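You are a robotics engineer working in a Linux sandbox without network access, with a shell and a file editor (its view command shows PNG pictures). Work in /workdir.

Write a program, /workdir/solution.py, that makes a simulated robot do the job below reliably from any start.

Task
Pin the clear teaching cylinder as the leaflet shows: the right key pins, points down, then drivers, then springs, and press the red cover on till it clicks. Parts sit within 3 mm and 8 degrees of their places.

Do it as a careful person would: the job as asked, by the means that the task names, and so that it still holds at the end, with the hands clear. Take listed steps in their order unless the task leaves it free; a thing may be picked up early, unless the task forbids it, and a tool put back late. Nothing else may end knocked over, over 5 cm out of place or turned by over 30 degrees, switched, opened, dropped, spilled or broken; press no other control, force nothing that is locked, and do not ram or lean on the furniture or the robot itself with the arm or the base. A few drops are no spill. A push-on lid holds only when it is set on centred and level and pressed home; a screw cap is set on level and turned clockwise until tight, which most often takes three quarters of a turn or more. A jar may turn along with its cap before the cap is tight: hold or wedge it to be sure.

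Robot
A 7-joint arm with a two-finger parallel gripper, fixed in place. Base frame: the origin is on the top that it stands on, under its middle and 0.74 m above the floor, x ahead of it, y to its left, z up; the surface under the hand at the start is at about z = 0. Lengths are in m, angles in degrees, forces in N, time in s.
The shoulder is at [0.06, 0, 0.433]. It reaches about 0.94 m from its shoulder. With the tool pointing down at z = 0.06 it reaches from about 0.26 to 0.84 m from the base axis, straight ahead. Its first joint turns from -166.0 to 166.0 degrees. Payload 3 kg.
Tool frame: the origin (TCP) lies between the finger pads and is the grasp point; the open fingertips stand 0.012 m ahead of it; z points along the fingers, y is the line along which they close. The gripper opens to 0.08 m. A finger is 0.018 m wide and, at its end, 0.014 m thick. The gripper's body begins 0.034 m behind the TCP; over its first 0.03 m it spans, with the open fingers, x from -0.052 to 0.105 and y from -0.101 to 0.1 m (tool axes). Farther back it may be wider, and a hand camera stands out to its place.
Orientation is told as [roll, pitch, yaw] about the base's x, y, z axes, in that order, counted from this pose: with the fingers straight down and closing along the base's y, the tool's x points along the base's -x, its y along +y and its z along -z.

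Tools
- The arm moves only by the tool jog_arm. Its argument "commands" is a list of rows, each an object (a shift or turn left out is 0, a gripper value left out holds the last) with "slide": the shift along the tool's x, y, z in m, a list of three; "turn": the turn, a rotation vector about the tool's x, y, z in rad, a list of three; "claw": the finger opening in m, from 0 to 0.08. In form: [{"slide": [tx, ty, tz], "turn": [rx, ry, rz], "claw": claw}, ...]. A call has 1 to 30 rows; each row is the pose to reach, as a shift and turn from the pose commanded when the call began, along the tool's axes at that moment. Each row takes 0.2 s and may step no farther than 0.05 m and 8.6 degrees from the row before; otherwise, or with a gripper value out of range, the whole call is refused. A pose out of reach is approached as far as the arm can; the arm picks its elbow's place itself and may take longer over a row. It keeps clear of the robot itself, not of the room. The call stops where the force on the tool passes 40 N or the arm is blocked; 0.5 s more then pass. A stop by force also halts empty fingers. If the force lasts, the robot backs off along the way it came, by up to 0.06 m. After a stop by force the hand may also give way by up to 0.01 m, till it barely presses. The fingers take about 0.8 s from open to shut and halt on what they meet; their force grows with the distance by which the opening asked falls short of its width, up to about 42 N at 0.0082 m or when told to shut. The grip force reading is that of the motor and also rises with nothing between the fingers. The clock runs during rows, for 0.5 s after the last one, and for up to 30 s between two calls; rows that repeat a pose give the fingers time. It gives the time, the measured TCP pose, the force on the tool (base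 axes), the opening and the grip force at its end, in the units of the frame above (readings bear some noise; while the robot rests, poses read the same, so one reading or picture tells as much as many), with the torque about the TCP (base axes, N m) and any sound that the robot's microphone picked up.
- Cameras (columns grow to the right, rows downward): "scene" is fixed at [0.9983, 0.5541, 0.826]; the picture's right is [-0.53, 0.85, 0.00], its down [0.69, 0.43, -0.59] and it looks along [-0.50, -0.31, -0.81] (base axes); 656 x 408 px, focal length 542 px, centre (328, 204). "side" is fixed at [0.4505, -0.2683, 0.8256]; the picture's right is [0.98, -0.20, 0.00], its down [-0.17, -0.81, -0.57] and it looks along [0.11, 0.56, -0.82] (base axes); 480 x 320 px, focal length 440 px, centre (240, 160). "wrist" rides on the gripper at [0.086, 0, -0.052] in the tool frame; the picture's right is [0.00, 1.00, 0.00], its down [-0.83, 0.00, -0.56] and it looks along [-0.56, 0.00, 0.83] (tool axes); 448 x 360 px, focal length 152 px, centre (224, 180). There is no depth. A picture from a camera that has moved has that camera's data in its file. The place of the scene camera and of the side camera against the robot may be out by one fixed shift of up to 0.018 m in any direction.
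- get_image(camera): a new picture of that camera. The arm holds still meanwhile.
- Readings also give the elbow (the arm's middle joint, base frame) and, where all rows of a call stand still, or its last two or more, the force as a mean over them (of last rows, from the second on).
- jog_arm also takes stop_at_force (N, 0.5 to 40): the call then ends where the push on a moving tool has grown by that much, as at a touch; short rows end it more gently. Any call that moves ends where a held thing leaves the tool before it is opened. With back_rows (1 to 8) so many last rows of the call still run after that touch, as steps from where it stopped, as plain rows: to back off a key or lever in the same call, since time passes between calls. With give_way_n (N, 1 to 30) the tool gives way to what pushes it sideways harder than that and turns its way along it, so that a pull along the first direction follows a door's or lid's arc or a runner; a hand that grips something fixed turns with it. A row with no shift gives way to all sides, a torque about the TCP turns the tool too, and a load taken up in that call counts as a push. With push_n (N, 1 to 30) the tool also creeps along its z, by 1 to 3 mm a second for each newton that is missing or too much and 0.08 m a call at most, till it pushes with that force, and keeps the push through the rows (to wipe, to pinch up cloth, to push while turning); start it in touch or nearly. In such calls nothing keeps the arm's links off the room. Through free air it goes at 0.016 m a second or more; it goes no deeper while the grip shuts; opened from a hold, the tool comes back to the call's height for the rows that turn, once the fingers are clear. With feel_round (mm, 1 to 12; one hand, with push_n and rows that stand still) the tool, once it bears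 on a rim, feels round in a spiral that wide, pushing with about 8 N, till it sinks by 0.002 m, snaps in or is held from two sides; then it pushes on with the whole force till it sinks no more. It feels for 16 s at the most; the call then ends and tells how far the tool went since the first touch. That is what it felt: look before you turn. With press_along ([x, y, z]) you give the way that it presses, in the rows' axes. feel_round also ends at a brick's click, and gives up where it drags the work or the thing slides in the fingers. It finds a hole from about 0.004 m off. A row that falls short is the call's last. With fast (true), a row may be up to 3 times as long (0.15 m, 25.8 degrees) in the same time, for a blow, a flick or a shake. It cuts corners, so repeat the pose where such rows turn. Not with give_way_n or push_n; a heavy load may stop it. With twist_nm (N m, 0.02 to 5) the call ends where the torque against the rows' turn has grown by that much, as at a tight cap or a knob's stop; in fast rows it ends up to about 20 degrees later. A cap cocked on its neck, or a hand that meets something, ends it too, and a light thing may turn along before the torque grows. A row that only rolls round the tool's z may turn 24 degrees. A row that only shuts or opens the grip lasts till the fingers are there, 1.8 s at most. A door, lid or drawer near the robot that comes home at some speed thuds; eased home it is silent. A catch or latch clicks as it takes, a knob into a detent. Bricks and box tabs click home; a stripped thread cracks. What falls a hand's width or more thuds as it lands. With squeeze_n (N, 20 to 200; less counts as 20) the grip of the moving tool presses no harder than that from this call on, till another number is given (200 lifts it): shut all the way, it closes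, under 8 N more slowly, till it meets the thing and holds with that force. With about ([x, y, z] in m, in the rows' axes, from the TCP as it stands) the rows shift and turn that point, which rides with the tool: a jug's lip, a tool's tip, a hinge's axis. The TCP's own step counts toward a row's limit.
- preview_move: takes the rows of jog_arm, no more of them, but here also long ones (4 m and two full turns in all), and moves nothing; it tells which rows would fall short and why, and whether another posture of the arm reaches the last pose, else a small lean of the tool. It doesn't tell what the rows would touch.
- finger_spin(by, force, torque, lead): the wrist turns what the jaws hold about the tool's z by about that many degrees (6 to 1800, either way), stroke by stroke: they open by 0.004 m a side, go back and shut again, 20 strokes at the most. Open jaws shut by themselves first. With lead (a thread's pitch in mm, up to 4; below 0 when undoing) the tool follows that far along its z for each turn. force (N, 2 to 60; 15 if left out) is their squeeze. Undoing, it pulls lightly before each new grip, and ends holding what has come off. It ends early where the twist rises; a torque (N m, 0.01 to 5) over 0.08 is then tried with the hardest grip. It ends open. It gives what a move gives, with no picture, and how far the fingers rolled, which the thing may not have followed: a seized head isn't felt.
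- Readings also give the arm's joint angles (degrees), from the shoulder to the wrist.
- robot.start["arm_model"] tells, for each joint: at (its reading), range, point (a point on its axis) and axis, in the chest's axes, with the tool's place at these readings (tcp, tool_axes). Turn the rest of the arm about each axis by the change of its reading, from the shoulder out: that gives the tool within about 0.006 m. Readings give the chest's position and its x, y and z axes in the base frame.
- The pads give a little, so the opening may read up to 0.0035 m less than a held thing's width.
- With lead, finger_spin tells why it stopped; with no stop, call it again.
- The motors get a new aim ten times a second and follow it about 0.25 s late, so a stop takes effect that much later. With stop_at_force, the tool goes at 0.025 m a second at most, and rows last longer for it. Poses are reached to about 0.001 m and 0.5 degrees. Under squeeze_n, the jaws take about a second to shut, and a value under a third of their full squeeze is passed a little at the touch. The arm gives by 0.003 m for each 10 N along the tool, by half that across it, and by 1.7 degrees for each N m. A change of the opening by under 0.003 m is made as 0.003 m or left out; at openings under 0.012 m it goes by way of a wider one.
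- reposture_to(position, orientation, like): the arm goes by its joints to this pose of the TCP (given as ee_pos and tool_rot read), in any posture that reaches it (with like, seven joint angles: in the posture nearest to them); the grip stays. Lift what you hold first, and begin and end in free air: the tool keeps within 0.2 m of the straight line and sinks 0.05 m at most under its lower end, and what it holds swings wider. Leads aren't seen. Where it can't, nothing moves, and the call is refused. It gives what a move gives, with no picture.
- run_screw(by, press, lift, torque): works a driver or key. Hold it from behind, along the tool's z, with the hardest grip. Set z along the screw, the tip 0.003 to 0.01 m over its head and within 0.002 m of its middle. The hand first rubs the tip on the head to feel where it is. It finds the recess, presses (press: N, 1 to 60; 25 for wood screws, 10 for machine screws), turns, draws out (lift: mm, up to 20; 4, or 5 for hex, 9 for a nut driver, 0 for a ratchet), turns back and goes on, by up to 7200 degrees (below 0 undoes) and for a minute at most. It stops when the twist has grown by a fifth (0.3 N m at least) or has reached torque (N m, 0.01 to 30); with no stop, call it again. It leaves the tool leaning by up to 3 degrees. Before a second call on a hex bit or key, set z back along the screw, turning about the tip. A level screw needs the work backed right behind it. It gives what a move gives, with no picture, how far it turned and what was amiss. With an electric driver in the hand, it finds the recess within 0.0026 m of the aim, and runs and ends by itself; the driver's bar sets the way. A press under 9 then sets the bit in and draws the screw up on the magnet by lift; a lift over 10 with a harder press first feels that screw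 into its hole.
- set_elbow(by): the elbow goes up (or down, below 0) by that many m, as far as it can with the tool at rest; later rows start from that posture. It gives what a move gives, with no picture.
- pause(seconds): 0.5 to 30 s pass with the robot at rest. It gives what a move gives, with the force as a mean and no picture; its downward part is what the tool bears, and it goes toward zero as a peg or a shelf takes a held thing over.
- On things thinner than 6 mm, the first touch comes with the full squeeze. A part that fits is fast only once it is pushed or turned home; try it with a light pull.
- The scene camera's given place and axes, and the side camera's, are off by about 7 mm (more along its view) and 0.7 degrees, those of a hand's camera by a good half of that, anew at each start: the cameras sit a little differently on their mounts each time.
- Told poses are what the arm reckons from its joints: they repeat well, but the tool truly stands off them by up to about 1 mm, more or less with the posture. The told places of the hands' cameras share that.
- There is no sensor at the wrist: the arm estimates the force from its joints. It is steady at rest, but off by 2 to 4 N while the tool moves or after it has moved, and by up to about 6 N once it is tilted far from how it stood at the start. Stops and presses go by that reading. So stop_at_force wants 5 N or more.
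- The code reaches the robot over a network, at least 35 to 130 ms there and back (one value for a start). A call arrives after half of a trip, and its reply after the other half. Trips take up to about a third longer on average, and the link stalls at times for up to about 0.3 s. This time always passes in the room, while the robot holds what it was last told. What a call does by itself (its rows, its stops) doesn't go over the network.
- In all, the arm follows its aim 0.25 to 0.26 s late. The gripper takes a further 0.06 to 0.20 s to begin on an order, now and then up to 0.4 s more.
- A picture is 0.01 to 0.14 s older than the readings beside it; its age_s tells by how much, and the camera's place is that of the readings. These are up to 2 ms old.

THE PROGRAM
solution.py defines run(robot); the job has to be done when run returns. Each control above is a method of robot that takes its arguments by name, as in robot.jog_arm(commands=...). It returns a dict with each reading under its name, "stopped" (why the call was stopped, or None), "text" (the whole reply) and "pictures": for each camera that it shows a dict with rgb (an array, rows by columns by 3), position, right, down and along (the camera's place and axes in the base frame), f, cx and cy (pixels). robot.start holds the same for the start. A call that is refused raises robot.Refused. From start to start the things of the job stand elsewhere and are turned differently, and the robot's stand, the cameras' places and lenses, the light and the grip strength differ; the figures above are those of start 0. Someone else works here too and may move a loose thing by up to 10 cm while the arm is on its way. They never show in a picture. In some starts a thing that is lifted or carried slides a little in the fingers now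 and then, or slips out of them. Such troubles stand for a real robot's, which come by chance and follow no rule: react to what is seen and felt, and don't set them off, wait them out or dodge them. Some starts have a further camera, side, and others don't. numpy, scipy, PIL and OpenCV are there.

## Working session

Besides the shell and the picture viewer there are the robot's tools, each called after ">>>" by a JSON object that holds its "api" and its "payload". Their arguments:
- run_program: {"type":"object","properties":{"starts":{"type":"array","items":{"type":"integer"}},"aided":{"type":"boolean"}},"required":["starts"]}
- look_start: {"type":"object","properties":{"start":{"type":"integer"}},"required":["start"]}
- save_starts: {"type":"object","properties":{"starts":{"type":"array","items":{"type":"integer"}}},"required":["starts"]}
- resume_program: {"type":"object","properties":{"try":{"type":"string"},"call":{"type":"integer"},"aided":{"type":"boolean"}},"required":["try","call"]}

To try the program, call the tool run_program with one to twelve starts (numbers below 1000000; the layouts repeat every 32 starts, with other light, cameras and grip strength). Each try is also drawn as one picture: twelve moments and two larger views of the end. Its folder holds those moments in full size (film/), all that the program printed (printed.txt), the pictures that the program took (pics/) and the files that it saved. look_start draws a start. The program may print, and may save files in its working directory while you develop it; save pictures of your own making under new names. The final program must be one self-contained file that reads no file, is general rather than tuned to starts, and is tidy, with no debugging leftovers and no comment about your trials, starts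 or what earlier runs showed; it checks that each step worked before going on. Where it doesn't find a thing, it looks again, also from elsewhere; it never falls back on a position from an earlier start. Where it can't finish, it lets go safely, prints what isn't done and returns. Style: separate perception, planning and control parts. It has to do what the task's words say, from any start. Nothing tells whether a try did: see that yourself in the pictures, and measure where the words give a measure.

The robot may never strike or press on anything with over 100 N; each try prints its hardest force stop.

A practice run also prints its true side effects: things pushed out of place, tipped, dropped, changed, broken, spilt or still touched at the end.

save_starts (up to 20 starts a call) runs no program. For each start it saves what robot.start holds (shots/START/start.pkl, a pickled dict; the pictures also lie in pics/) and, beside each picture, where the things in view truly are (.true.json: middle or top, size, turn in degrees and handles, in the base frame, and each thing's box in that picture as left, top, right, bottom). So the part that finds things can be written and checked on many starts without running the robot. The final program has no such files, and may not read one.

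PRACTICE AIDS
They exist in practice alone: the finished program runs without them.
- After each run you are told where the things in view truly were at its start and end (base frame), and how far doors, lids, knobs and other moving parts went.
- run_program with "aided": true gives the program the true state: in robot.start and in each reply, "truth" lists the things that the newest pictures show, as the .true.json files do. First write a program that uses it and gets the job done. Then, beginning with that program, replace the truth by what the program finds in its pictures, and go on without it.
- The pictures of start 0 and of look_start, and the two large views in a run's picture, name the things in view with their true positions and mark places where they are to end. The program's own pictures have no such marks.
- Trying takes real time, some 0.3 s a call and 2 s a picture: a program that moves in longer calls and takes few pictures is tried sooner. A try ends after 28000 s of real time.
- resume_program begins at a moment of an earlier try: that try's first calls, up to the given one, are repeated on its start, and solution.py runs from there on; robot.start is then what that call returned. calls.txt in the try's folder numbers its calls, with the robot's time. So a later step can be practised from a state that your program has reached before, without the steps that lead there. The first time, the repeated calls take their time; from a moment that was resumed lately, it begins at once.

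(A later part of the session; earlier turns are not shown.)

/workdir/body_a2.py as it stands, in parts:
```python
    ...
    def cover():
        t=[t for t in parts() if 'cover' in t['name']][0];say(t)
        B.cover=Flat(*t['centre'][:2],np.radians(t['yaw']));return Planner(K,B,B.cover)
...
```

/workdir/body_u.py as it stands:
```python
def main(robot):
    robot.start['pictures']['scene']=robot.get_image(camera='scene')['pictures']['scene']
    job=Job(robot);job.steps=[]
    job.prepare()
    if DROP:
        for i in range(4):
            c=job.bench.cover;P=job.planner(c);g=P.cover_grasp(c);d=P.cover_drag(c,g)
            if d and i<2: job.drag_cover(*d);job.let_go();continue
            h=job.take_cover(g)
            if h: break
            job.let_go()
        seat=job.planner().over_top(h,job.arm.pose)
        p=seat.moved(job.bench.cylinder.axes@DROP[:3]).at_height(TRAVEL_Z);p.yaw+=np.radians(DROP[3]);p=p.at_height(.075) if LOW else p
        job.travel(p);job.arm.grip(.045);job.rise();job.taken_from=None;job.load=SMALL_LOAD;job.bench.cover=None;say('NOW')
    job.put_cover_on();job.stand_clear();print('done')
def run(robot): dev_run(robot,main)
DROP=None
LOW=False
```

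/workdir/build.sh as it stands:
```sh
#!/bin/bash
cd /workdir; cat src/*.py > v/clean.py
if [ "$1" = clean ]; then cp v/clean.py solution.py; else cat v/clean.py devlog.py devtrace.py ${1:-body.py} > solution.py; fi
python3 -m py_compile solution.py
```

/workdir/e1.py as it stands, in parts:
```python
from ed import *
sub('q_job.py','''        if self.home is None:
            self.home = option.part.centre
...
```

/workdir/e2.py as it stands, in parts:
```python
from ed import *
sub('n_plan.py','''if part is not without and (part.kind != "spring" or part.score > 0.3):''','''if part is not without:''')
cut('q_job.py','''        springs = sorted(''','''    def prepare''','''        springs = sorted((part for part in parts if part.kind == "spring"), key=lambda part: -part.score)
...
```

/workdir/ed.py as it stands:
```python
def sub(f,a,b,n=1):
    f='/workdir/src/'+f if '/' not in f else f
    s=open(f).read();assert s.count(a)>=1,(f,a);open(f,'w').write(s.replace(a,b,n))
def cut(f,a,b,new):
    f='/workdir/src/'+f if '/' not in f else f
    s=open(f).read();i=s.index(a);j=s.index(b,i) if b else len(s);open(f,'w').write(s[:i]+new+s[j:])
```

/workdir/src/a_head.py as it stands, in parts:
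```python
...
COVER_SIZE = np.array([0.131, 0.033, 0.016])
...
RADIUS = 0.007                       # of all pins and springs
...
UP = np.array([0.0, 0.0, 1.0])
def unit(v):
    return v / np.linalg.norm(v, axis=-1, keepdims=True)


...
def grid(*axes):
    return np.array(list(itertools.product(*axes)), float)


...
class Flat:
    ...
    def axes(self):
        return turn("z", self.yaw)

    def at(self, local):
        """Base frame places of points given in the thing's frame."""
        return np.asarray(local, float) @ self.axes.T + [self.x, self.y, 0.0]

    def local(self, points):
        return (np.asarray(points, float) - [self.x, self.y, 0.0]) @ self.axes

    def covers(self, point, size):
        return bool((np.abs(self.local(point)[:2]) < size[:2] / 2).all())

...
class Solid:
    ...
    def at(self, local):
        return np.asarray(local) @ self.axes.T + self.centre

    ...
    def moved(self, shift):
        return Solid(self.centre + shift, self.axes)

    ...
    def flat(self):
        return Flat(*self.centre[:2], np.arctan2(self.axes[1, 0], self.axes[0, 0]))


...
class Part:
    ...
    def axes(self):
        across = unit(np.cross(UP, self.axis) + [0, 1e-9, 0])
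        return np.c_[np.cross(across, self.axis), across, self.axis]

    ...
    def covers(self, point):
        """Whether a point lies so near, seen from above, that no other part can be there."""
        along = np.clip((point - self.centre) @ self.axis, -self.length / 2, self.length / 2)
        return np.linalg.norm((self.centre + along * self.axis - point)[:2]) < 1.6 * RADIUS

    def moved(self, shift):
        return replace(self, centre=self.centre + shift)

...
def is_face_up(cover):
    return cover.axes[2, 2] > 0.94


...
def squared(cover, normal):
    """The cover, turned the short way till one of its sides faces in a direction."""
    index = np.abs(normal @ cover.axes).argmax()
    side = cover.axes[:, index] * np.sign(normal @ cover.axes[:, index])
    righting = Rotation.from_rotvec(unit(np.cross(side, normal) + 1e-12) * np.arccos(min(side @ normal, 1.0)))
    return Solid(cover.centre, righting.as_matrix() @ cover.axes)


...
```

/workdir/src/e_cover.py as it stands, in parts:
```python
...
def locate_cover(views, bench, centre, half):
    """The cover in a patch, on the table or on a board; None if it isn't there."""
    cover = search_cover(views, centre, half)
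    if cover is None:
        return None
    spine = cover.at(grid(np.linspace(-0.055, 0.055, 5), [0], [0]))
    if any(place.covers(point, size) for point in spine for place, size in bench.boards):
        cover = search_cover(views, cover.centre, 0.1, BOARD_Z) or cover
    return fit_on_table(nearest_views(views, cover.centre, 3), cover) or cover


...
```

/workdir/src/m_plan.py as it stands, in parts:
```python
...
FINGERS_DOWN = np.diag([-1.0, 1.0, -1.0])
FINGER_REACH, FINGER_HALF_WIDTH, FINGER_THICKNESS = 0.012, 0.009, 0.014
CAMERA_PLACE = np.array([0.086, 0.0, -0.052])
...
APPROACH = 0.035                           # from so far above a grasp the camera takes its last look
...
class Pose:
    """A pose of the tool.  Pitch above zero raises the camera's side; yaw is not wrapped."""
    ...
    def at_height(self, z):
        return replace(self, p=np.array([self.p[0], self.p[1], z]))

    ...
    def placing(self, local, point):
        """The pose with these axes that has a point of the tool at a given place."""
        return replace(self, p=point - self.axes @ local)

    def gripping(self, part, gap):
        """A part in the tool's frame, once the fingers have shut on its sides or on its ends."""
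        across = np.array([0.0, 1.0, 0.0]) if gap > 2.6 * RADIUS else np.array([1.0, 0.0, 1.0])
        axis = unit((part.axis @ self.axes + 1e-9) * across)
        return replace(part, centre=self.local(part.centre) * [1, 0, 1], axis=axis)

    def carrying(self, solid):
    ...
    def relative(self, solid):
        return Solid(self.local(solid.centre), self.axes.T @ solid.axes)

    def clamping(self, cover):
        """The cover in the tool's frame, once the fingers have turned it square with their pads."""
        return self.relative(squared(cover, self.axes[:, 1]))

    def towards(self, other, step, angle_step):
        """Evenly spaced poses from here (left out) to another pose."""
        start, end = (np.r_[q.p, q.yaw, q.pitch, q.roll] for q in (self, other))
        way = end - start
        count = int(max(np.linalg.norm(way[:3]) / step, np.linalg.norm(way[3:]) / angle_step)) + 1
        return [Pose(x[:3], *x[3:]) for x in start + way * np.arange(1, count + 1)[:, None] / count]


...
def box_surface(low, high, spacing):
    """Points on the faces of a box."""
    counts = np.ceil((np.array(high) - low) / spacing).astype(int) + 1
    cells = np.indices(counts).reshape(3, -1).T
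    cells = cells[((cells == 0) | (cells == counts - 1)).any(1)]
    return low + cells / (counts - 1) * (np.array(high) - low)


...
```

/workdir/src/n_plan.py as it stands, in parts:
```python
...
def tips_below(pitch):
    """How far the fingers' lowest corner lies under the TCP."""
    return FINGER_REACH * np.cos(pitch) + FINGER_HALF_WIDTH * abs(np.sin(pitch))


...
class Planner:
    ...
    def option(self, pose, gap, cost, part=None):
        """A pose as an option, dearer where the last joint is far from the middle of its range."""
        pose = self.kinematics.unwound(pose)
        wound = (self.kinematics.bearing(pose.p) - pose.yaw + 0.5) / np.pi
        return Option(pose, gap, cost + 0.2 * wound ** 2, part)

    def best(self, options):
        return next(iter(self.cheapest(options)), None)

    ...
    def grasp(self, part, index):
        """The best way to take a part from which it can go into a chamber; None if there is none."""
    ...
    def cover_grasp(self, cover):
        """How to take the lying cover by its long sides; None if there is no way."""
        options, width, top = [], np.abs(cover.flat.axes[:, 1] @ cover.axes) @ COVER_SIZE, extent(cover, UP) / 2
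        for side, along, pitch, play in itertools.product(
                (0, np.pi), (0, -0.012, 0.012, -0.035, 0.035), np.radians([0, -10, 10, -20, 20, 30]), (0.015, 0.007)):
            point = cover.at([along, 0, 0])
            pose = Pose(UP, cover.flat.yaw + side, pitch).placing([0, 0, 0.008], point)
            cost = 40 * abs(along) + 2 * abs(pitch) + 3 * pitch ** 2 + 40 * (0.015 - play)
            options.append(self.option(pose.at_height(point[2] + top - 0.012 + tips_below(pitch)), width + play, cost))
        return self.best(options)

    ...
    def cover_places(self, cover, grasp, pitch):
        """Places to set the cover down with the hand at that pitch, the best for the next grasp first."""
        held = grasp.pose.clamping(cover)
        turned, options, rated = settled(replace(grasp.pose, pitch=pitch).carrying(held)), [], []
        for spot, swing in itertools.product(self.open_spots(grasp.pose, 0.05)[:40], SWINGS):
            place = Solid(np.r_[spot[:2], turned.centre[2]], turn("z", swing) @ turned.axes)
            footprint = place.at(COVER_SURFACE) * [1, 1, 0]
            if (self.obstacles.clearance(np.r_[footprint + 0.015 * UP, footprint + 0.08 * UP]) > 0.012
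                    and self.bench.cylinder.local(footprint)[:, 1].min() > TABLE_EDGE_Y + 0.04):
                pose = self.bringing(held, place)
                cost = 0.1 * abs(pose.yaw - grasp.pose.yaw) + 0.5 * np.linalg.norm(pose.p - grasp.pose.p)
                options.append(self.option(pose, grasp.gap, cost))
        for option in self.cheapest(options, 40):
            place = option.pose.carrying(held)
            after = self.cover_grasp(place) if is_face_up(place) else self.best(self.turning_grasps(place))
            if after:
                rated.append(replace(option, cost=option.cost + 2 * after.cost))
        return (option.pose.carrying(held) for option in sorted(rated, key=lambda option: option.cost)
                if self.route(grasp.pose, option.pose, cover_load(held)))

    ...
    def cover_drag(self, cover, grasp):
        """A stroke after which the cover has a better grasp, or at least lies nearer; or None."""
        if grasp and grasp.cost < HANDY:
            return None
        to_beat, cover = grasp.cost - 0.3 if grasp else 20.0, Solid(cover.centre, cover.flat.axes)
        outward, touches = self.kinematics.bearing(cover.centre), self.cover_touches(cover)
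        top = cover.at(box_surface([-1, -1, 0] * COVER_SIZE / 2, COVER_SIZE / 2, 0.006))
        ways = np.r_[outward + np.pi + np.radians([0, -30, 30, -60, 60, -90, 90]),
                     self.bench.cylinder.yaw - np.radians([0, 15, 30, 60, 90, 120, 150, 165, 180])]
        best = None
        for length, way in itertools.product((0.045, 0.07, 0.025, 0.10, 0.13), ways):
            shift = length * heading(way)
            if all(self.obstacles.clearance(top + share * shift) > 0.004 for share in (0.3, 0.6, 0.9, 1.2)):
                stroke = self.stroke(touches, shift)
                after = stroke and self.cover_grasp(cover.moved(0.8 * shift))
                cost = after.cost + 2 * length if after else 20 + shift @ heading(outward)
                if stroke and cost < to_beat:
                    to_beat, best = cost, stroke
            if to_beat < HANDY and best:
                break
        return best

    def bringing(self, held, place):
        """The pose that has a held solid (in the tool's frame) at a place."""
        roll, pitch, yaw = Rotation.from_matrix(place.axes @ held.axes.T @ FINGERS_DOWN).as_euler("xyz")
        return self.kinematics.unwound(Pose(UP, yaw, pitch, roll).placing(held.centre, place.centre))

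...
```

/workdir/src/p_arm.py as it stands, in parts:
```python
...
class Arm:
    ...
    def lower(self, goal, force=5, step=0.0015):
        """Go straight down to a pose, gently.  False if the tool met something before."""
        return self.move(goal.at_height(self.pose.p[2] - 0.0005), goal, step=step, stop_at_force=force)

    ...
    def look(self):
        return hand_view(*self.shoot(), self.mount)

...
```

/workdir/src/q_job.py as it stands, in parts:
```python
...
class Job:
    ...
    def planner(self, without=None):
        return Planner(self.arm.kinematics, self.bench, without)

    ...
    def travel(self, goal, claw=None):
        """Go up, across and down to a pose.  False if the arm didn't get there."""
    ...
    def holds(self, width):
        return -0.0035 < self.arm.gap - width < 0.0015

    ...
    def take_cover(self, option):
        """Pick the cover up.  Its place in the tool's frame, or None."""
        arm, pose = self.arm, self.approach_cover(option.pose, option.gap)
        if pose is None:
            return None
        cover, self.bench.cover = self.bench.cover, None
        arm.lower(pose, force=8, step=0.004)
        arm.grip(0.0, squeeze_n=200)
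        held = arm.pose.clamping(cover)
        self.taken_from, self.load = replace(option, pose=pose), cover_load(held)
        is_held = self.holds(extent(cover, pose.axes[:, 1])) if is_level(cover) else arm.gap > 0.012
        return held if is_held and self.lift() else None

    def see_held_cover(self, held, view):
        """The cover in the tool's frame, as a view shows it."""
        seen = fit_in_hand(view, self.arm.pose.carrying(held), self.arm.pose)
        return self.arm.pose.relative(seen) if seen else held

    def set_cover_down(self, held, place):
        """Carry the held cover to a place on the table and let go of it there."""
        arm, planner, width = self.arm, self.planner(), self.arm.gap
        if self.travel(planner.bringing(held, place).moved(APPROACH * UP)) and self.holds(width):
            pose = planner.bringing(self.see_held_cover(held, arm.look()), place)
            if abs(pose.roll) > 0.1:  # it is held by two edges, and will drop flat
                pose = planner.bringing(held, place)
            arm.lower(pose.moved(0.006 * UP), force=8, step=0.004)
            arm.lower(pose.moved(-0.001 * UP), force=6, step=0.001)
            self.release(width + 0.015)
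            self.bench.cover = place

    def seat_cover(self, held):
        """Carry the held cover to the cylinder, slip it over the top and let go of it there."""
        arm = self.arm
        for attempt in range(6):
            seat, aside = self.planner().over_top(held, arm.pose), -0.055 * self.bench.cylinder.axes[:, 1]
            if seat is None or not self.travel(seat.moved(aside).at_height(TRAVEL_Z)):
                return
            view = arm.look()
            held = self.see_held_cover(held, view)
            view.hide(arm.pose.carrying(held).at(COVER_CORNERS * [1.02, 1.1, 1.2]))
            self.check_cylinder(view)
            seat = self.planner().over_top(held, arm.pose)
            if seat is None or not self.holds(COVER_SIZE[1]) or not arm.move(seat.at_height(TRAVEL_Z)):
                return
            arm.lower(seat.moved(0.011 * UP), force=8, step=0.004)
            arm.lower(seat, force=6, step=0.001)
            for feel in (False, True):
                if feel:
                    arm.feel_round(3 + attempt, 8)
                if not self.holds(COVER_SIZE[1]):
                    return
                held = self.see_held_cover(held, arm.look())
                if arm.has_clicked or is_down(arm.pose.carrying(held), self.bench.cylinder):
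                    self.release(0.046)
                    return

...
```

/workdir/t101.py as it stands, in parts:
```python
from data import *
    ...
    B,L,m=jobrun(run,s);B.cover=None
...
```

```bash
cd /workdir && grep -v "move #\|travel #\|let_go\|check_cyl\|move_cover\|take_cover.*None$\|tour #\|survey\|Warn\|self\." runs/041_start46/out.txt | cut -c1-200 | sed -n '/^prepare/,$p' | head -n 60
```

```text
prepare #1-43 -> None
 find_cover #44-70 -> None S(489.8 224.6 8.0|0.0 0.0 44.9) true [0.487, 0.225, 0.016] yaw 46.0 tilt 27 z [0.0, 0.031]
 find_cover #71-99 -> None S(486.1 225.2 8.0|0.0 0.0 44.9) true [0.487, 0.225, 0.016] yaw 46.0 tilt 27 z [0.0, 0.031]
 find_cover #100-129 -> None S(489.7 224.5 8.0|0.0 0.0 45.0) true [0.487, 0.225, 0.016] yaw 46.0 tilt 27 z [0.0, 0.031]
 find_cover #130-155 -> None S(476.7 210.6 26.5|-90.0 0.0 54.3) true [0.487, 0.225, 0.016] yaw 46.0 tilt 27 z [0.0, 0.031]
 find_cover #156-182 -> None S(489.0 226.7 8.0|0.0 0.0 42.5) true [0.487, 0.225, 0.016] yaw 46.0 tilt 27 z [0.0, 0.031]
 find_cover #183-210 -> None S(489.5 228.8 18.0|0.0 0.0 44.8) true [0.487, 0.225, 0.016] yaw 46.0 tilt 27 z [0.0, 0.031]
   approach_cover #210-216 P(492.5 226.6 40.0|128 -16 0) 0.0000 -> None S(486.8 225.5 15.0|-26.2 -1.2 45.5) true [0.487, 0.225, 0.016] yaw 46.0 tilt 27 z [0.0, 0.031]
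  drag_cover #210-216 P(492.5 226.6 40.0|128 -16 0) P(582.2 321.4 38.2|128 -2 0) -> None S(486.8 225.5 15.0|-26.2 -1.2 45.5) true [0.487, 0.225, 0.016] yaw 46.0 tilt 27 z [0.0, 0.031]
   approach_cover #217-220 P(484.2 229.0 37.4|128 -20 0) 0.0000 -> P(484.0 229.0 37.6|128 -20 0) S(486.7 225.6 15.3|-26.2 -1.2 45.6) true [0.487, 0.225, 0.016] yaw 46.0 tilt 27 z [0.0, 0.031]
   bear_down #221-222 -> True P(484.5 229.3 39.5|128 -20 -0) [0.2, -0.4, 5.7] None
   bear_down #222-223 -> True P(575.4 322.8 35.3|128 -10 -0) [-2.4, -2.5, 8.5] None
  drag_cover #217-225 P(484.2 229.0 37.4|128 -20 0) P(574.4 323.0 36.4|128 -10 0) -> None S(586.0 303.8 18.0|0.0 0.0 43.9) true [0.577, 0.311, 0.013] yaw 44.0 tilt 21 z [0.0, 0.027]
   approach_cover #226-231 P(586.0 303.8 26.0|44 0 0) 0.0480 -> None S(577.5 312.0 13.5|-19.6 0.3 43.9) true [0.577, 0.311, 0.013] yaw 44.0 tilt 21 z [0.0, 0.027]
 find_cover #233-260 -> None S(579.8 311.6 8.0|0.0 0.0 45.0) true [0.577, 0.311, 0.013] yaw 44.0 tilt 21 z [0.0, 0.027]
   approach_cover #260-264 P(588.3 320.0 16.0|45 0 0) 0.0480 -> None S(577.7 311.5 13.9|0.2 0.4 43.9) true [0.577, 0.311, 0.013] yaw 44.0 tilt 21 z [0.0, 0.027]
   approach_cover #265-268 P(578.7 312.5 23.3|44 10 0) 0.0481 -> None S(577.4 312.0 13.6|-20.2 0.8 43.9) true [0.577, 0.311, 0.013] yaw 44.0 tilt 21 z [0.0, 0.027]
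   approach_cover #269-272 P(578.4 312.9 22.9|44 10 0) 0.0515 -> P(578.3 313.0 23.0|44 10 0) S(577.3 312.0 13.6|-21.3 0.7 43.8) true [0.577, 0.311, 0.013] yaw 44.0 tilt 21 z [0.0, 0.027]
  take_cover #269-275 opt[None P(578.4 312.9 22.9|44 10 0) g51] -> S(-0.2 0.2 9.5|180.0 9.2 180.0)
   see_held_cover #278-278 -> S(-0.3 -0.0 9.6|-180.0 9.5 180.0)  on cyl S(269.6 29.4 42.4|0.0 -0.4 -46.2) S(615.2 495.3 42.4|0.0 -0.4 -1.1) true [0.615, 0.495, 0.042] yaw -1.0 tilt 21 z [0.028, 0.056]
   lower #279-280 P(616.4 496.0 16.5|-1 10 -0) -> False P(617.1 496.4 23.2|-1 10 0) [-0.1, -1.4, 0.9] 
  set_cover_down #275-282 S(-0.2 0.2 9.5|180.0 9.2 180.0) S(615.1 496.0 8.0|0.0 0.0 -1.1) -> None
   approach_cover #283-286 P(615.1 496.0 16.0|-1 0 0) 0.0480 -> P(616.4 495.7 16.4|0 0 0) S(616.4 495.7 8.4|0.0 0.2 0.4) true [0.616, 0.495, 0.008] yaw 0.0 tilt 0 z [0.0, 0.016]
  take_cover #283-289 opt[None P(615.1 496.0 16.0|-1 0 0) g48] -> S(0.3 0.4 7.7|-180.0 -0.2 180.0)
   see_held_cover #291-291 -> S(0.3 0.0 8.0|-180.0 -0.3 -180.0)  on cyl S(0.2 -56.3 171.4|0.0 -0.2 0.1) S(486.0 243.8 171.4|0.0 -0.2 45.3) true [0.485, 0.243, 0.172] yaw 45.0 tilt 0 z [0.163, 0.18]
   see_held_cover #295-295 -> S(0.3 -0.0 8.0|180.0 -0.2 -180.0)  on cyl S(0.3 0.1 129.2|-0.0 0.1 -0.0) S(446.1 283.1 129.2|-0.0 0.1 45.2) true [0.445, 0.282, 0.129] yaw 45.0 tilt 0 z [0.121, 0.137]
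  seat_cover #289-297 S(0.3 0.4 7.7|-180.0 -0.2 180.0) -> None
 find_cover #298-300 -> None S(445.7 282.8 130.2|0.0 0.6 45.1) true [0.445, 0.282, 0.129] yaw 45.0 tilt 0 z [0.121, 0.137]
  lower #302-303 P(445.8 282.8 134.2|45 0 0) -> False P(445.5 283.1 148.7|46 -0 0) [-0.2, -0.7, 2.0] 
 press_cover #300-304 -> None
 find_cover #304-307 -> None S(446.2 283.1 129.0|-0.6 0.4 45.1) true [0.446, 0.283, 0.128] yaw 45.0 tilt 0 z [0.12, 0.136]
put_cover_on #43-307 -> None
stand_clear #307-309 -> None
```

```bash
cd /workdir && python3 - <<'E'
from ed import *
cut('m_plan.py','    def clamping','    def towards','')
sub('m_plan.py','''FINGER_REACH, FINGER_HALF''','''ACROSS = np.array([0.0, 1.0, 0.0])  # the tool's axis along which the fingers close
FINGER_REACH, FINGER_HALF''')
sub('m_plan.py','''        across = np.array([0.0, 1.0, 0.0]) if gap > 2.6 * RADIUS else np.array([1.0, 0.0, 1.0])
        axis = unit((part.axis @ self.axes + 1e-9) * across)
        return replace(part, centre=self.local(part.centre) * [1, 0, 1], axis=axis)
''','''        axis = unit((part.axis @ self.axes + 1e-9) * (ACROSS if gap > 2.6 * RADIUS else 1 - ACROSS))
        return replace(part, centre=self.local(part.centre) * (1 - ACROSS), axis=axis)
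''')
sub('n_plan.py','held = grasp.pose.clamping(cover)','held = squared(grasp.pose.relative(cover), ACROSS)')
sub('n_plan.py','box_surface([-1, -1, 0] * COVER_SIZE / 2','box_surface([-1, -1, 0.4] * COVER_SIZE / 2')
cut('n_plan.py','        for side, along, pitch, play in itertools.product(','        return self.best(options)','''        for side, along, pitch, (play, depth) in itertools.product(
                (0, np.pi), (0, -0.012, 0.012, -0.035, 0.035), np.radians([0, -10, 10, -20, 20, 30]),
                ((0.015, 0.012), (0.007, 0.012), (0.011, 0.009))):
            point = cover.at([along, 0, 0])
            pose = Pose(UP, cover.flat.yaw + side, pitch).placing([0, 0, 0.008], point)
            cost = 40 * abs(along) + 2 * abs(pitch) + 3 * pitch ** 2 + 40 * (0.015 - play) + 300 * (0.012 - depth)
            options.append(self.option(pose.at_height(point[2] + top - depth + tips_below(pitch)), width + play, cost))
''')
sub('q_job.py','held = arm.pose.clamping(cover)','held = arm.pose.relative(cover)')
cut('q_job.py','        if self.travel(planner.bringing(held, place)','            arm.lower(pose.moved(0.006','''        if self.travel(planner.bringing(squared(held, ACROSS), place).moved(APPROACH * UP)) and self.holds(width):
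            pose = planner.bringing(squared(self.see_held_cover(held, arm.look()), ACROSS), place)
''')
sub('q_job.py','''slip it over the top and let go of it there."""
        arm = self.arm
''','''slip it over the top and let go of it there."""
        arm, width = self.arm, self.arm.gap
''')
sub('q_job.py','self.holds(COVER_SIZE[1])','self.holds(width)',2)
sub('a_head.py','cover.axes[2, 2] > 0.94','cover.axes[2, 2] > 0.985')
sub('e_cover.py','''    spine = cover.at(grid(np.linspace(-0.055, 0.055, 5), [0], [0]))
    if any(place.covers(point, size) for point in spine for''','''    footprint = cover.flat.at(grid(np.linspace(-0.06, 0.06, 5), [-0.013, 0.013], [0]))
    if any(place.covers(point, size) for point in footprint for''')
E
./build.sh body_u.py; sed -i "s/^for run,s,a,b in .*/for run,s,a,b in (('037',34,467,496),('037',34,505,531),('039',42,58,80),('041',46,44,70),('041',46,71,99),('041',46,100,129),('041',46,233,260)):/" t101.py; python3 t101.py 2>&1 | grep -v Warn; cat dev.py | head -20; python3 t39.py | cut -c1-150
```

```text
037 34 10 [193.3 605.3  18. ] [ 0.  0. -0.]
037 34 10 [193.3 605.1  18. ] [  0.    0.  176.8]
039 42 9 [512.7 244.7  19.1] [-0.   0.  35.8]
041 46 10 [484.7 227.2  18. ] [ 0.   0.  44.9]
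041 46 11 [486.1 225.1   8. ] [ 0.   0.  44.9]
041 46 11 [483.3 226.   18. ] [ 0.   0.  44.9]
041 46 11 [581.  310.2  18. ] [ 0.   0.  48.4]
33 [ 848.1 -269.5    8.3] [  0.1  -0.3 158.6] [([0.847, -0.27, 0.008], 158.0)]
35 [708.6 441.7   7.6] [ -0.1  -0.1 143.8] 
41 [ 847.5 -232.6    8. ] [ 0.   0.  30.3] 
47 [ 776.4 -198.     8.4] [ 0.3  0.3 36.8] [([0.776, -0.199, 0.008], 37.0)]
49 [ 44.2 407.7   8. ] [ 0.   0.  77.5] [([0.043, 0.407, 0.008], -102.0)]
51 [660.6 502.    7.6] [-0.   0.3 20.1] 
import glob,os,pickle,json,sys,types
src=''.join(open(f).read() for f in sorted(glob.glob('/workdir/src/*.py')))
exec(compile(src,'/workdir/v/all.py','exec'))
open('/workdir/v/all.py','w').write(src)
from mont import mont
np.set_printoptions(precision=4,suppress=True,linewidth=160)
STARTS=[s for s in sorted(map(int,os.listdir('/workdir/shots'))) if os.path.exists(f'/workdir/shots/{s}/start.pkl')]
def shot(s): return pickle.load(open(f'/workdir/shots/{s}/start.pkl','rb'))
def truth(s):
    T={}
    for f in glob.glob(f'/workdir/shots/{s}/pics/*.true.json'):
        for t in json.load(open(f))['things']: T[(t['name'],tuple(t['centre']))]=t
    return list(T.values())
def load(run):
    d=glob.glob(f'/workdir/runs/{run:03d}_*')[0] if isinstance(run,int) else run
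    L,extra=pickle.load(open(d+'/log.pkl','rb'))
    for p in L: p['rgb']=cv2.imdecode(np.frombuffer(p['rgb'],np.uint8),1)
    return L,extra
1 0.8 (np.float64(-20.0), np.float64(3.0), np.float64(1.1)) (array([-24., -12.,   0.]), array([0.   , 0.   , 0.016]), array([-0.027,  0.033, -0.001]))
10 0.0 (np.float64(0.0), np.float64(0.0), np.float64(0.0)) None
13 0.4 (np.float64(-10.0), np.float64(-13.0), np.float64(0.9)) (array([-16.,  -2.,   0.]), array([0.   , 0.   , 0.016]), array([-0.005, -0.041, -0.002
14 0.0 (np.float64(0.0), np.float64(0.0), np.float64(0.0)) None
15 0.0 (np.float64(0.0), np.float64(0.0), np.float64(0.0)) None
16 0.1 (np.float64(10.0), np.float64(1.0), np.float64(0.5)) None
17 0.0 (np.float64(0.0), np.float64(0.0), np.float64(0.0)) None
20 0.0 (np.float64(0.0), np.float64(0.0), np.float64(0.0)) None
21 36.8 None (array([-24., -12.,   0.]), array([0.   , 0.   , 0.016]), array([-0.029, -0.031, -0.001]))
38 0.0 (np.float64(0.0), np.float64(0.0), np.float64(0.0)) None
4 1.9 None (array([-16.,  -8.,   1.]), array([-0.   , -0.009,  0.016]), array([ 0.009, -0.043, -0.001]))
8 0.1 (np.float64(-10.0), np.float64(-1.0), np.float64(0.5)) None
```

```bash
cd /workdir && python3 - <<'E'
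from ed import *
sub('e_cover.py','[-0.013, 0.013]','[-0.016, 0.016]')
E
./build.sh body_u.py
```

```text
(no output)
```

>>> {"api": "resume_program", "payload": {"try": "040_start46", "call": 376, "aided": true}}

```text
start 46: the program ran to its end; ended at 919 s after 142 calls; force stops 0; side effects: none; picture: runs/042_start46/film.png
truly, at the start (base frame, m): green key pin middle [0.566, 0.269, 0.018], turned 47.0 degrees; brass driver pin middle [0.424, 0.046, 0.015], turned 44.0 degrees; pin spring middle [0.725, 0.237, 0.012], turned -34.0 degrees; red key pin middle [0.507, 0.204, 0.015], turned 47.0 degrees; brass driver pin middle [0.395, 0.077, 0.015], turned 44.0 degrees; pin spring middle [0.685, 0.305, 0.012], turned -168.0 degrees; purple key pin middle [0.607, 0.126, 0.017], turned 116.0 degrees; brass driver pin middle [0.366, 0.107, 0.015], turned 44.0 degrees; pin spring middle [0.598, 0.343, 0.016], turned 45.0 degrees; yellow key pin middle [0.537, 0.237, 0.017], turned 47.0 degrees; brass driver pin middle [0.337, 0.137, 0.015], turned 44.0 degrees; pin spring middle [0.568, 0.373, 0.016], turned 45.0 degrees; blue key pin middle [0.549, 0.082, 0.016], turned 50.0 degrees; brass driver pin middle [0.242, 0.241, 0.011], turned -15.0 degrees; pin spring middle [0.507, 0.441, 0.007], turned -149.0 degrees; red spring cover middle [0.707, 0.368, 0.008], turned 123.0 degrees
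truly, at the end (base frame, m): green key pin middle [0.416, 0.254, 0.067], turned 54.0 degrees; brass driver pin middle [0.475, 0.313, 0.092], turned 150.0 degrees; red key pin middle [0.431, 0.268, 0.07], turned 46.0 degrees; brass driver pin middle [0.431, 0.268, 0.092], turned 133.0 degrees; purple key pin middle [0.446, 0.283, 0.064], turned -129.0 degrees; brass driver pin middle [0.46, 0.298, 0.092], turned 127.0 degrees; yellow key pin middle [0.46, 0.298, 0.069], turned 57.0 degrees; brass driver pin middle [0.446, 0.283, 0.092], turned 141.0 degrees; pin spring middle [0.46, 0.298, 0.115], turned -30.0 degrees; blue key pin middle [0.476, 0.312, 0.066], turned 147.0 degrees; brass driver pin middle [0.416, 0.253, 0.092], turned 54.0 degrees; red spring cover middle [0.445, 0.283, 0.128], turned -135.0 degrees; teaching cylinder middle [0.431, 0.268, 0.064], turned 45.0 degrees; orange key pin middle [0.485, 0.17, 0.014], turned 44.0 degrees; numbered pin rack middle [0.552, 0.195, 0.006], turned 44.0 degrees; pink key pin middle [0.598, 0.211, 0.023], turned 45.0 degrees
done
```

```bash
cd /workdir && grep -v "move #\|travel #\|let_go\|check_cyl\|move_cover\|take_cover.*None$\|tour #\|survey\|Warn\|self\." runs/042_start46/out.txt | cut -c1-190 | sed -n '/^prepare/,$p' | head -n 40
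```

```text
prepare #1-43 -> None
   approach_cover #43-50 P(484.4 231.5 40.6|128 -24 0) 0.0000 -> None S(486.6 225.6 14.8|-26.3 -1.2 45.5) true [0.487, 0.225, 0.016] yaw 46.0 tilt 27 z [0.0, 0.031]
  drag_cover #43-50 P(484.4 231.5 40.6|128 -24 0) P(574.3 325.9 39.6|128 -12 0) -> None S(486.6 225.6 14.8|-26.3 -1.2 45.5) true [0.487, 0.225, 0.016] yaw 46.0 tilt 27 z [0.0, 0.031]
   approach_cover #51-54 P(484.5 228.2 37.4|128 -24 0) 0.0000 -> P(484.6 228.3 37.6|128 -24 0) S(486.6 225.6 15.0|-26.3 -1.5 45.2) true [0.487, 0.225, 0.016] yaw 46.0 tilt 27 z [0.0, 0.031]
   bear_down #55-56 -> True P(484.8 228.2 39.8|128 -24 -0) [-1.5, -0.1, 7.2] None
   bear_down #56-57 -> True P(575.0 322.6 35.9|128 -12 0) [-3.2, -1.6, 10.7] None
  drag_cover #51-59 P(484.5 228.2 37.4|128 -24 0) P(574.4 322.7 36.4|128 -12 0) -> None S(588.1 305.5 18.0|0.0 0.0 44.9) true [0.576, 0.313, 0.013] yaw 45.0 tilt 20 z [0.0, 0.027]
   approach_cover #60-65 P(588.1 305.5 26.0|45 0 0) 0.0480 -> None None true [0.576, 0.313, 0.013] yaw 45.0 tilt 20 z [0.0, 0.027]
 find_cover #66-91 -> None S(579.4 307.7 18.0|0.0 0.0 49.0) true [0.576, 0.313, 0.013] yaw 45.0 tilt 20 z [0.0, 0.027]
   approach_cover #91-95 P(587.3 316.8 26.0|49 0 0) 0.0480 -> None S(576.7 313.1 13.3|-19.2 0.4 45.2) true [0.576, 0.313, 0.013] yaw 45.0 tilt 20 z [0.0, 0.027]
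   approach_cover #96-99 P(577.6 314.0 25.7|45 10 0) 0.0474 -> P(577.6 314.4 25.7|45 10 0) S(576.6 313.4 13.3|-20.3 0.8 45.2) true [0.576, 0.313, 0.013] yaw 45.0 tilt 20 z [0.0, 0.027]
  take_cover #96-102 opt[None P(577.6 314.0 25.7|45 10 0) g47] -> S(-0.9 -0.3 14.3|159.6 9.1 179.8)
   see_held_cover #106-106 -> S(-2.0 -0.3 14.3|159.6 10.0 179.4)  on cyl S(299.4 60.2 42.5|-20.2 -0.9 90.5) S(614.4 538.1 42.5|-20.2 -0.9 135.7) true [0.615, 0.537, 0.043] yaw 136.0 tilt 14 
   lower #107-108 P(614.4 538.5 21.4|135 10 0) -> False P(614.5 538.8 25.8|135 10 0) [-0.3, -0.7, 0.7] 
  set_cover_down #102-110 S(-0.9 -0.3 14.3|159.6 9.1 179.8) S(615.0 538.3 8.0|0.0 -0.0 135.2) -> None
   approach_cover #111-114 P(615.0 538.3 16.0|135 0 0) 0.0480 -> P(612.0 535.1 16.6|136 0 0) S(612.0 535.1 8.6|0.0 0.2 135.6) true [0.612, 0.534, 0.008] yaw 135.0 tilt 0 z [0.0, 0.016]
  take_cover #111-117 opt[None P(615.0 538.3 16.0|135 0 0) g48] -> S(0.1 0.8 8.0|-180.0 -0.3 -180.0)
   see_held_cover #120-120 -> S(0.7 0.3 9.2|-179.9 -0.8 -179.9)  on cyl S(1.1 -55.3 170.9|0.5 0.6 -179.7) S(485.8 245.1 170.9|0.5 0.6 -134.6) true [0.486, 0.245, 0.172] yaw -135.0 tilt 0 z [
   lower #122-123 P(445.4 283.1 138.2|225 -1 -0) -> False P(445.4 283.7 143.2|225 -1 0) [-0.3, 0.3, 1.8] 
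   see_held_cover #124-124 -> S(0.8 0.0 8.6|-179.9 -0.2 -179.7)  on cyl S(0.4 0.7 134.6|0.5 -1.1 179.9) S(445.9 284.1 134.6|0.5 -1.1 -134.9) true [0.446, 0.284, 0.135] yaw -135.0 tilt 1 z [0
   bear_down #124-125 -> False P(445.1 283.0 137.8|225 1 0) [-0.5, -0.2, 3.3] it sank and bears again, or is held from two sides
   see_held_cover #126-126 -> S(0.9 -0.1 8.5|-179.9 0.8 -179.9)  on cyl S(0.1 0.5 129.3|0.1 0.2 179.9) S(445.8 283.8 129.3|0.1 0.2 -134.8) true [0.445, 0.283, 0.129] yaw -135.0 tilt 0 z [0.1
  seat_cover #117-128 S(0.1 0.8 8.0|-180.0 -0.3 -180.0) -> None
 find_cover #129-133 -> None S(446.1 283.1 130.0|-0.1 0.4 45.1) true [0.446, 0.283, 0.129] yaw -135.0 tilt 0 z [0.121, 0.137]
  lower #135-136 P(446.2 283.1 134.0|45 0 0) -> False P(446.9 283.9 149.3|45 0 0) [-0.6, -0.9, 0.2] 
 press_cover #133-137 -> None
 find_cover #137-140 -> None S(445.7 283.2 128.8|0.0 0.5 45.2) true [0.445, 0.283, 0.128] yaw -135.0 tilt 0 z [0.12, 0.136]
put_cover_on #43-140 -> None
stand_clear #140-142 -> None
```

```bash
cd /workdir && for s in 39 82; do echo == $s; grep "approach #.*-> None\|survey\|lay_down\|^fill" runs/037_start$s/out.txt | grep -v "^fill" | sed 's/P([^)]*)//g' | cut -c1-330; done
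```

```text
== 39
 survey #43-43 [14] -> None F(445.6 282.9 44.9) S(633.8 522.1 7.6|-0.1 -0.0 22.4) 1 2 blue(503.4 20.1 15.5 0.70) green(546.5 234.7 18.0 0.53) red(480.8 175.0 15.0 0.50) purple(531.5 153.0 21.0 0.43) driver(285.6 273.0 11.0 0.52) yellow(513.6 206.7 16.5 0.27) orange_57(448.7 144.6 17.0 0.37) driver(332.8 99.0 15.0 0.46) driver(36
  approach #97-102 opt[yellow(513.6 206.7 16.5 0.27)  g28] yellow(513.6 206.7 16.5 0.27) -> None
  lay_down #111-123 yellow_0^-52(-2.8 0.0 14.9 0.64) -> True
  approach #123-137 opt[yellow_137(721.9 345.7 7.0 0.64)  g28] yellow_137(721.9 345.7 7.0 0.64) -> None
 survey #161-161 [9] -> None F(445.9 283.0 44.8) S(633.7 521.0 8.1|-0.2 0.0 22.2) 1 2 blue(503.2 19.7 15.5 0.69) driver(286.2 273.4 11.0 0.57) yellow_130(756.7 280.1 7.0 0.42) orange(449.4 145.3 13.5 0.41) pink(565.4 183.3 22.5 0.26) driver(333.3 98.9 15.0 0.49) driver(368.8 76.5 15.0 0.47) driver(439.3 31.5 15.0 0.37) spring(59
 survey #300-300 [10] -> None F(445.0 282.2 44.8) S(635.9 523.1 6.4|0.0 0.3 22.6) 1 2 orange(449.5 144.9 13.5 0.45) driver(403.5 54.8 15.0 0.42) spring(708.3 255.3 12.0 0.71) spring(476.3 426.7 12.0 0.68) spring(568.7 372.1 16.0 0.64) spring(598.0 343.1 16.0 0.63) spring(581.0 273.4 12.0 0.51)
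  approach #300-307 opt[driver(403.5 54.8 15.0 0.42)  g28] driver(403.5 54.8 15.0 0.42) -> None
  approach #307-315 pinch[driver_-145^48(402.9 52.8 14.8 0.45)  g30] driver_-145^48(402.9 52.8 14.8 0.45) -> None
  approach #315-323 opt[driver(403.8 54.0 15.0 0.45)  g28] driver(403.8 54.0 15.0 0.45) -> None
  approach #323-331 pinch[driver_-132^48(404.0 55.2 11.8 0.45)  g30] driver_-132^48(404.0 55.2 11.8 0.45) -> None
  approach #331-339 opt[driver(403.9 54.6 15.0 0.51)  g28] driver(403.9 54.6 15.0 0.51) -> None
  approach #339-347 pinch[driver_-144^51(403.0 53.3 13.4 0.51)  g30] driver_-144^51(403.0 53.3 13.4 0.51) -> None
== 82
 survey #39-39 [14] -> None F(480.9 247.7 45.1) S(722.6 388.8 7.6|-0.1 -0.1 -3.2) 1 2 red(531.0 144.6 15.0 0.46) blue(647.5 92.0 15.5 0.60) green(629.6 244.6 14.0 0.57) orange(501.8 113.8 13.5 0.48) yellow(563.1 177.1 16.5 0.39) purple(472.6 73.2 17.0 0.51) driver(340.6 275.9 11.0 0.49) driver(378.3 35.1 15.0 0.43) driver(356.0 
  approach #226-233 opt[spring(701.2 194.4 12.0 0.53)  g28] spring(701.2 194.4 12.0 0.53) -> None
  approach #310-317 pinch[spring_44(460.5 155.4 17.0 0.32)  g40] spring_44(460.5 155.4 17.0 0.32) -> None
  approach #317-325 opt[spring(488.9 182.7 22.0 0.28)  g28] spring(488.9 182.7 22.0 0.28) -> None
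  approach #325-337 opt[spring(532.3 224.0 22.0 0.28)  g28] spring(532.3 224.0 22.0 0.28) -> None
  approach #337-346 pinch[spring_40(504.0 494.6 7.0 0.27)  g40] spring_40(504.0 494.6 7.0 0.27) -> None
  approach #346-357 opt[spring(503.9 196.4 22.0 0.27)  g28] spring(503.9 196.4 22.0 0.27) -> None
  approach #357-365 opt[spring(518.7 210.5 22.0 0.25)  g28] spring(518.7 210.5 22.0 0.25) -> None
  approach #365-373 pinch[spring_141^28(598.7 201.4 13.9 0.25)  g30] spring_141^28(598.7 201.4 13.9 0.25) -> None
  approach #373-384 opt[spring_-42(556.9 88.4 17.0 0.24)  g28] spring_138(556.9 88.4 17.0 0.24) -> None
 survey #410-410 [9] -> None F(480.9 247.4 45.0) S(723.0 388.1 8.8|0.1 -0.4 176.8) 1 2 orange_-145^45(502.0 115.1 15.3 0.46) pink(615.2 157.1 22.5 0.32) spring(690.4 143.1 12.0 0.56)
```

```bash
cd /workdir && cat src/f_parts.py; grep -n "survey #300\|#2[5-9][0-9]-" runs/037_start39/out.txt | sed 's/P([^)]*)//g' | cut -c1-200 | tail -n 14
```

```text
# ---- Pins and springs -----------------------------------------------------------

LEANING = [np.cos(rise) * way + np.sin(rise) * UP for rise in np.radians([25, 50]) for way in CIRCLE[::2]]
YELLOW = 72         # a brass part with more yellowness is taken for the yellow key pin
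SURE_SPRING = 0.47  # empty sockets and stains score less than that as springs


def hide_fixtures(view, bench):
    """Mask the cylinder, the leaflet and the cover, through and past which no part is seen."""
    cylinder = bench.cylinder
    view.hide(cylinder.at(grid((-0.063, 0.063), (-0.014, 0.014), (0.05, TOP_Z + 0.001))))
    for centre, disc, offset in (
            (BARREL_CENTRE, CIRCLE[::3, ::-1] * (BARREL_RADIUS + 0.003), [BARREL_LENGTH / 2, 0, 0]),
            (BOW_CENTRE, CIRCLE[::3, [0, 2, 1]] * (BOW_RADIUS + 0.004), [0, 0.005, 0])):
        view.hide(cylinder.at(centre + np.r_[disc + offset, disc - offset]))
    if bench.leaflet:
        view.hide(leaflet_corners(bench.leaflet, 0.01))
    if bench.cover:
        view.hide(bench.cover.at(COVER_CORNERS * [1.04, 1.15, 1.2]))
    return view


def is_foot_hidden(view, part, bench):
    """Whether a board stands between a camera and the foot of a part on the bare table."""
    ground = part.centre * [1, 1, 0]
    sight = view.origin - ground
    edge = ground + sight * BOARD_Z / sight[2] + RADIUS * unit(sight * [1, 1, 0])
    return any(place.covers(edge, size) and not place.covers(ground, size) for place, size in bench.boards)


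def weighted_quantile(values, weights, share):
    order = np.argsort(values, 0)
    sums = np.cumsum(np.take_along_axis(weights, order, 0), 0)
    index = np.take_along_axis(order, (sums < share * sums[-1]).sum(0)[None], 0)
    return np.take_along_axis(values, index, 0)[0] * (sums[-1] > 0)


def search_spots(views, images, chart, heights, floor, count):
    """Places at which the images show a patch of a part's size from most sides."""
    scores = []
    for points in map(chart.points, heights):
        weights = np.array([view.sees(points) / ((points - view.origin) ** 2).sum(2) ** 2 for view in views])
        agreed = weighted_quantile(np.array([v.sample(i, points) for v, i in zip(views, images)]), weights, 0.35)
        scores.append(chart.mean_over(agreed, np.r_[0.002 * CIRCLE, 0.0045 * CIRCLE], 0.0)
                      - chart.mean_over(agreed, 0.016 * CIRCLE, 0.0))
    spots = chart.best_places(lambda yaw: np.max(scores, 0), [0.0], count, 0.014)
    return [place.at([0, 0, 0.012]) for score, place in spots if score > floor]


def nearest_views(views, point, count):
    seeing = [view for view in views if view.sees(point + 0.005 * np.r_[CIRCLE[::6], [UP]]).all()]
    return sorted(seeing, key=lambda view: np.linalg.norm(view.origin - point))[:count]


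def colour_at(views, points):
    """The hue in degrees and the saturation of the strongest colour at some points, glare left out."""
    tints = np.concatenate([view.sample(view.tint, points) for view in views])
    brightness = np.concatenate([view.sample(view.rgb, points).max(1) * view.sees(points) for view in views])
    weights = (tints ** 2).sum(1) * np.where(brightness < 240, brightness, brightness / 50)
    x, y = (weighted_quantile(column, weights, 0.5) for column in tints.T)
    return np.degrees(np.arctan2(y, x)), np.hypot(x, y)


def matches(view, image, part, shifts):
    """For each shift of a part, by how much an image is higher inside its outline than round it."""
    sunk = BOARD_Z - SOCKET_Z if part.stands and abs(part.foot[2] - SOCKET_Z) < 0.002 else 0.0
    local, normals = outline(view, part.solid, part.corners(sunk), 2.5)
    pixels = view.project(part.solid.at(local) + shifts[:, None])
    band = max(1.0, 0.0013 * view.scale(part.centre))
    depths = np.array([-2.6, -1.4, -0.6, 0.6, 1.4, 2.6])[:, None, None, None] * band
    values = read_pixels(image, pixels + depths * normals)
    seen = read_pixels(view.free, pixels + 0.6 * band * normals) > 0.99
    return ((values[:3].mean(0) - values[3:].mean(0)) * seen).sum(1) / np.maximum(seen.sum(1), len(local) / 2)


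class PartFitter:
    """Fits a part of one kind to some views."""

    def __init__(self, views, kind):
        self.views, self.images = views, [view.evidence(kind) for view in views]

    def best_shift(self, part, shifts, steepness=0):
        weights = np.array([view.scale(part.centre) * unit(view.origin - part.centre)[2] ** steepness
                            for view in self.views])
        scores = [matches(view, image, part, shifts) for view, image in zip(self.views, self.images)]
        scores = weights @ scores / weights.sum()
        return replace(part.moved(shifts[scores.argmax()]), score=float(scores.max()))

    def slide(self, parts, reach, step):
        """The best fit among the given parts, each shifted on its level; one that leans, in height too."""
        steps = np.arange(-reach, reach + step / 2, step)
        return max((self.best_shift(part, grid(steps, steps, [-step, 0.0, step] if part.leans else [0.0]))
                    for part in parts), key=lambda fit: fit.score)

    def refine(self, part, reach):
        """The best fit near a part that is known to stand, to lie or to lean."""
        for step, swing in ((0.001, 8.0), (0.0004, 3.0), (0.00015, 1.5)):
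            swings = [0.0] if part.stands else np.radians([-swing, 0.0, swing])
            turned = [part.swung(*angles) for angles in itertools.product(swings, [0.0] if part.lies else swings)]
            part = self.slide(turned, reach, step)
            reach = 1.5 * step
        return part

    def from_above(self, part):
        """A part's score in the steepest views: these tell its posture, for its sides mirror the table."""
        return self.best_shift(part, grid(*[(-0.001, 0, 0.001)] * 2, [0.0]), steepness=6).score

    def settle(self, kind, spot, bench, reach=0.008):
        """The best fit near a spot: standing, else lying, else leaning, any way round."""
        fits = []
        for axes in ([UP], CIRCLE[:12], LEANING):
            part = self.slide([bench.resting(Part(kind, spot, axis)) for axis in axes], reach, 0.002)
            fits.append(self.refine(part if axes is LEANING else bench.resting(part), 0.002))
        standing, lying, leaning = map(self.from_above, fits)
        if leaning > max(1.3 * standing, 1.1 * lying) and 0.25 < fits[2].axis[2] < 0.82:
            return fits[2]
        return fits[1] if lying > 1.1 * standing else fits[0]


def point_first(views, part):
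    """A lying key pin, turned so that its point is where the best side view shows it."""
    if part.kind not in KEY_PINS or not part.lies:
        return part
    view = max(views, key=lambda v: v.scale(part.centre) * unit(v.origin - part.centre)[2] ** 2)
    images, leeway = [100 * view.evidence(part.kind)], np.array([0.0007, 0.002, 0.002, 0.05, 0.01, 0.001])
    this, other = (np.minimum(fit_outline([view], ((images, 3, 1.0), (images, 1.5, 0.4)),
                                          way.solid, way.corners(), leeway)[1], 1.5).mean()
                   for way in (part, part.reversed()))
    return replace(part if this <= other else part.reversed(), is_doubtful=abs(this - other) < 0.08)


def colour_of(views, part):
    return colour_at(views, part.head - np.linspace(0.001, 0.012, 5)[:, None] * part.axis)


def nearest_kind(hue):
    return min(HUE, key=lambda kind: abs(wrap(HUE[kind] - hue, 360)))


def fit_pin(views, spot, bench):
    """The coloured pin or the driver at a spot; None if there is none."""
    kind = nearest_kind(colour_at(views, spot + np.linspace(-0.004, 0.026, 9)[:, None] * UP)[0])
    for _ in range(2):
        part = PartFitter(views, kind).settle(kind, spot, bench)
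        hue, saturation = colour_of(views, part)
        kind, spot = nearest_kind(hue), part.centre
        if kind == part.kind:
            break
    if part.score < 0.2 or saturation < 0.22:
        return None
    if kind == "red" and bench.cover and bench.cover.flat.covers(part.centre, COVER_SIZE + 0.03):
        part.score *= 0.4  # it may be a corner of the cover
    if kind in ("yellow", "driver"):  # alike in hue, but the key pin is brighter and longer
        fitter = PartFitter(views, kind)
        pin, driver = (fitter.refine(bench.resting(replace(part, kind=k)), 0.003) for k in ("yellow", "driver"))
        yellowness = hue + 50 * saturation + 100 * (pin.score / driver.score - 1)
        part = replace(pin if yellowness > YELLOW else driver, yellowness=yellowness)
    return replace(point_first(views, part), is_doubtful=False)


def fit_spring(views, spot, bench):
    part = PartFitter(views, "spring").settle("spring", spot, bench)
    if any(place.covers(part.centre, size) for place, size in bench.dark_boards) or part.leans:
        part.score *= 0.75  # printed figures and empty sockets look like these, too
    return part if part.score > 0.22 and colour_of(views, part)[1] < 0.3 else None


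def find_parts(views, bench, centre, half):
    """The pins and springs that some views show in a patch of the table."""
    chart, parts = Chart(centre, half, 0.002), []
    colours, wires = [np.linalg.norm(view.tint, axis=2) for view in views], [view.wire for view in views]
    for fit, spots in ((fit_pin, search_spots(views, colours, chart, (0.011, 0.021, 0.031), 0.06, 30)),
                       (fit_spring, search_spots(views, wires, chart, (0.011, 0.019), 0.12, 40))):
        for spot in spots:
            near = nearest_views(views, spot, 6)
            if len(near) >= min(2, len(views)) and not any(part.covers(spot) for part in parts):
                part = fit(near, spot, bench)
                if part and not any(other.covers(part.centre) for other in parts):
                    parts.append(part)
    return parts


def name_brass(parts, bench, has_yellow):
    """Make the labels agree with the count: five drivers and, while it is out, one yellow key pin."""
    def likeness(part):
        return part.yellowness - 100 * any(old.kind == "driver" and old.covers(part.centre) for old in bench.parts)

    brass = sorted((part for part in parts if part.kind in ("yellow", "driver")), key=likeness, reverse=True)
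    for part in brass:
        is_yellow = has_yellow and part is brass[0] and (len(brass) > 5 or likeness(part) > YELLOW)
        part.kind = "yellow" if is_yellow else "driver"
        if part.stands:
            part.centre = bench.resting(part).centre


def rank_springs(parts, bench):
    """The springs among new parts, and those listed before that they don't show, the likeliest first."""
    earlier = [replace(part, score=min(part.score, SURE_SPRING)) for part in bench.parts]
    springs = []
    for part in sorted(parts + earlier, key=lambda part: -part.score):
        if part.kind == "spring" and not any(spring.covers(part.centre) for spring in springs):
            springs.append(part)
    return springs


def refit_part(views, part, bench):
    """A part's exact place from near views, the last of them the nearest; None if it isn't there."""
    fitter, nearest = PartFitter(views, part.kind), PartFitter(views[-1:], part.kind)
    fit = fitter.refine(part, 0.005)
    if len(views) > 1 and part.kind != "spring":  # a spring is too faint from above to tell its posture
        other = fitter.settle(part.kind, part.centre, bench)
        fit = other if part.leans or fitter.from_above(other) > 1.15 * fitter.from_above(fit) else fit
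    near_fit = nearest.refine(fit, 0.003)
    if near_fit.score < (0.35 if part.kind == "spring" else 0.12):
        return None
    if part.kind == "spring" or np.linalg.norm(near_fit.centre - fit.centre) > 0.0025:
        fit = near_fit
    if is_foot_hidden(views[-1], part, bench):  # then the nearest view can't tell how far off the part is
        away = unit((part.centre - views[-1].origin) * [1, 1, 0])
        fit = fit.moved(away * ((PartFitter(views[:1], part.kind).refine(part, 0.002).centre - fit.centre) @ away))
    return point_first(views, replace(fit, score=max(part.score, near_fit.score)))


def shows_in_chamber(view, kind, index, cylinder):
    """Whether a part is seen through the cylinder's clear wall.  A spring also hides its driver's top."""
    def evidence(kind, depths=(0.0,)):
        head, face = seated(kind, index, cylinder).head, np.r_[0.002 * CIRCLE[::4], 0.004 * CIRCLE[::2]]
        return np.mean([view.sample(view.evidence(kind), head - depth * UP + face) for depth in depths])

    if kind == "spring":
        return evidence("spring", (0.0, 0.005, 0.010, 0.015)) - evidence("driver") > 0.42
    return evidence(kind) > 0.32


86:  approach #258-266 opt[driver(439.3 31.5 15.0 0.37)  g28] driver(439.3 31.5 15.0 0.37) -> opt[driver(439.3 31.8 15.0 0.37)  g28] err [-0.2 -0.3  0. ] brass 
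87:  take #266-268 opt[driver(439.3 31.8 15.0 0.37)  g28] -> driver_0^-90(-0.2 -0.0 10.5 0.37)
88: fetch #258-269 driver 3 -> driver_0^-90(-0.2 -0.0 10.5 0.37)
89:  check_cylinder #271-271  -> None F(445.0 282.1 44.8) inhand [-0.9 -0.4 10.9] tilt 0
90: insert #269-275 driver_0^-90(-0.2 -0.0 10.5 0.37) 3 -> True
91:  check_cylinder #276-276  -> None F(445.0 282.2 44.8)
92: is_in #275-276 driver 3 -> True
93:fill #258-276 driver 3 -> None
94:  choose #276-276 driver 4 -> None
95: fetch #276-276 driver 4 -> None
96: let_go #276-277 -> None
97: tour #277-300 -> [10]
98: survey #300-300 [10] -> None F(445.0 282.2 44.8) S(635.9 523.1 6.4|0.0 0.3 22.6) 1 2 orange(449.5 144.9 13.5 0.45) driver(403.5 54.8 15.0 0.42) spring(708.3 255.3 12.0 0.71) spring(476.3 426.7 12.
112:fill #276-367 driver 4 -> None
```

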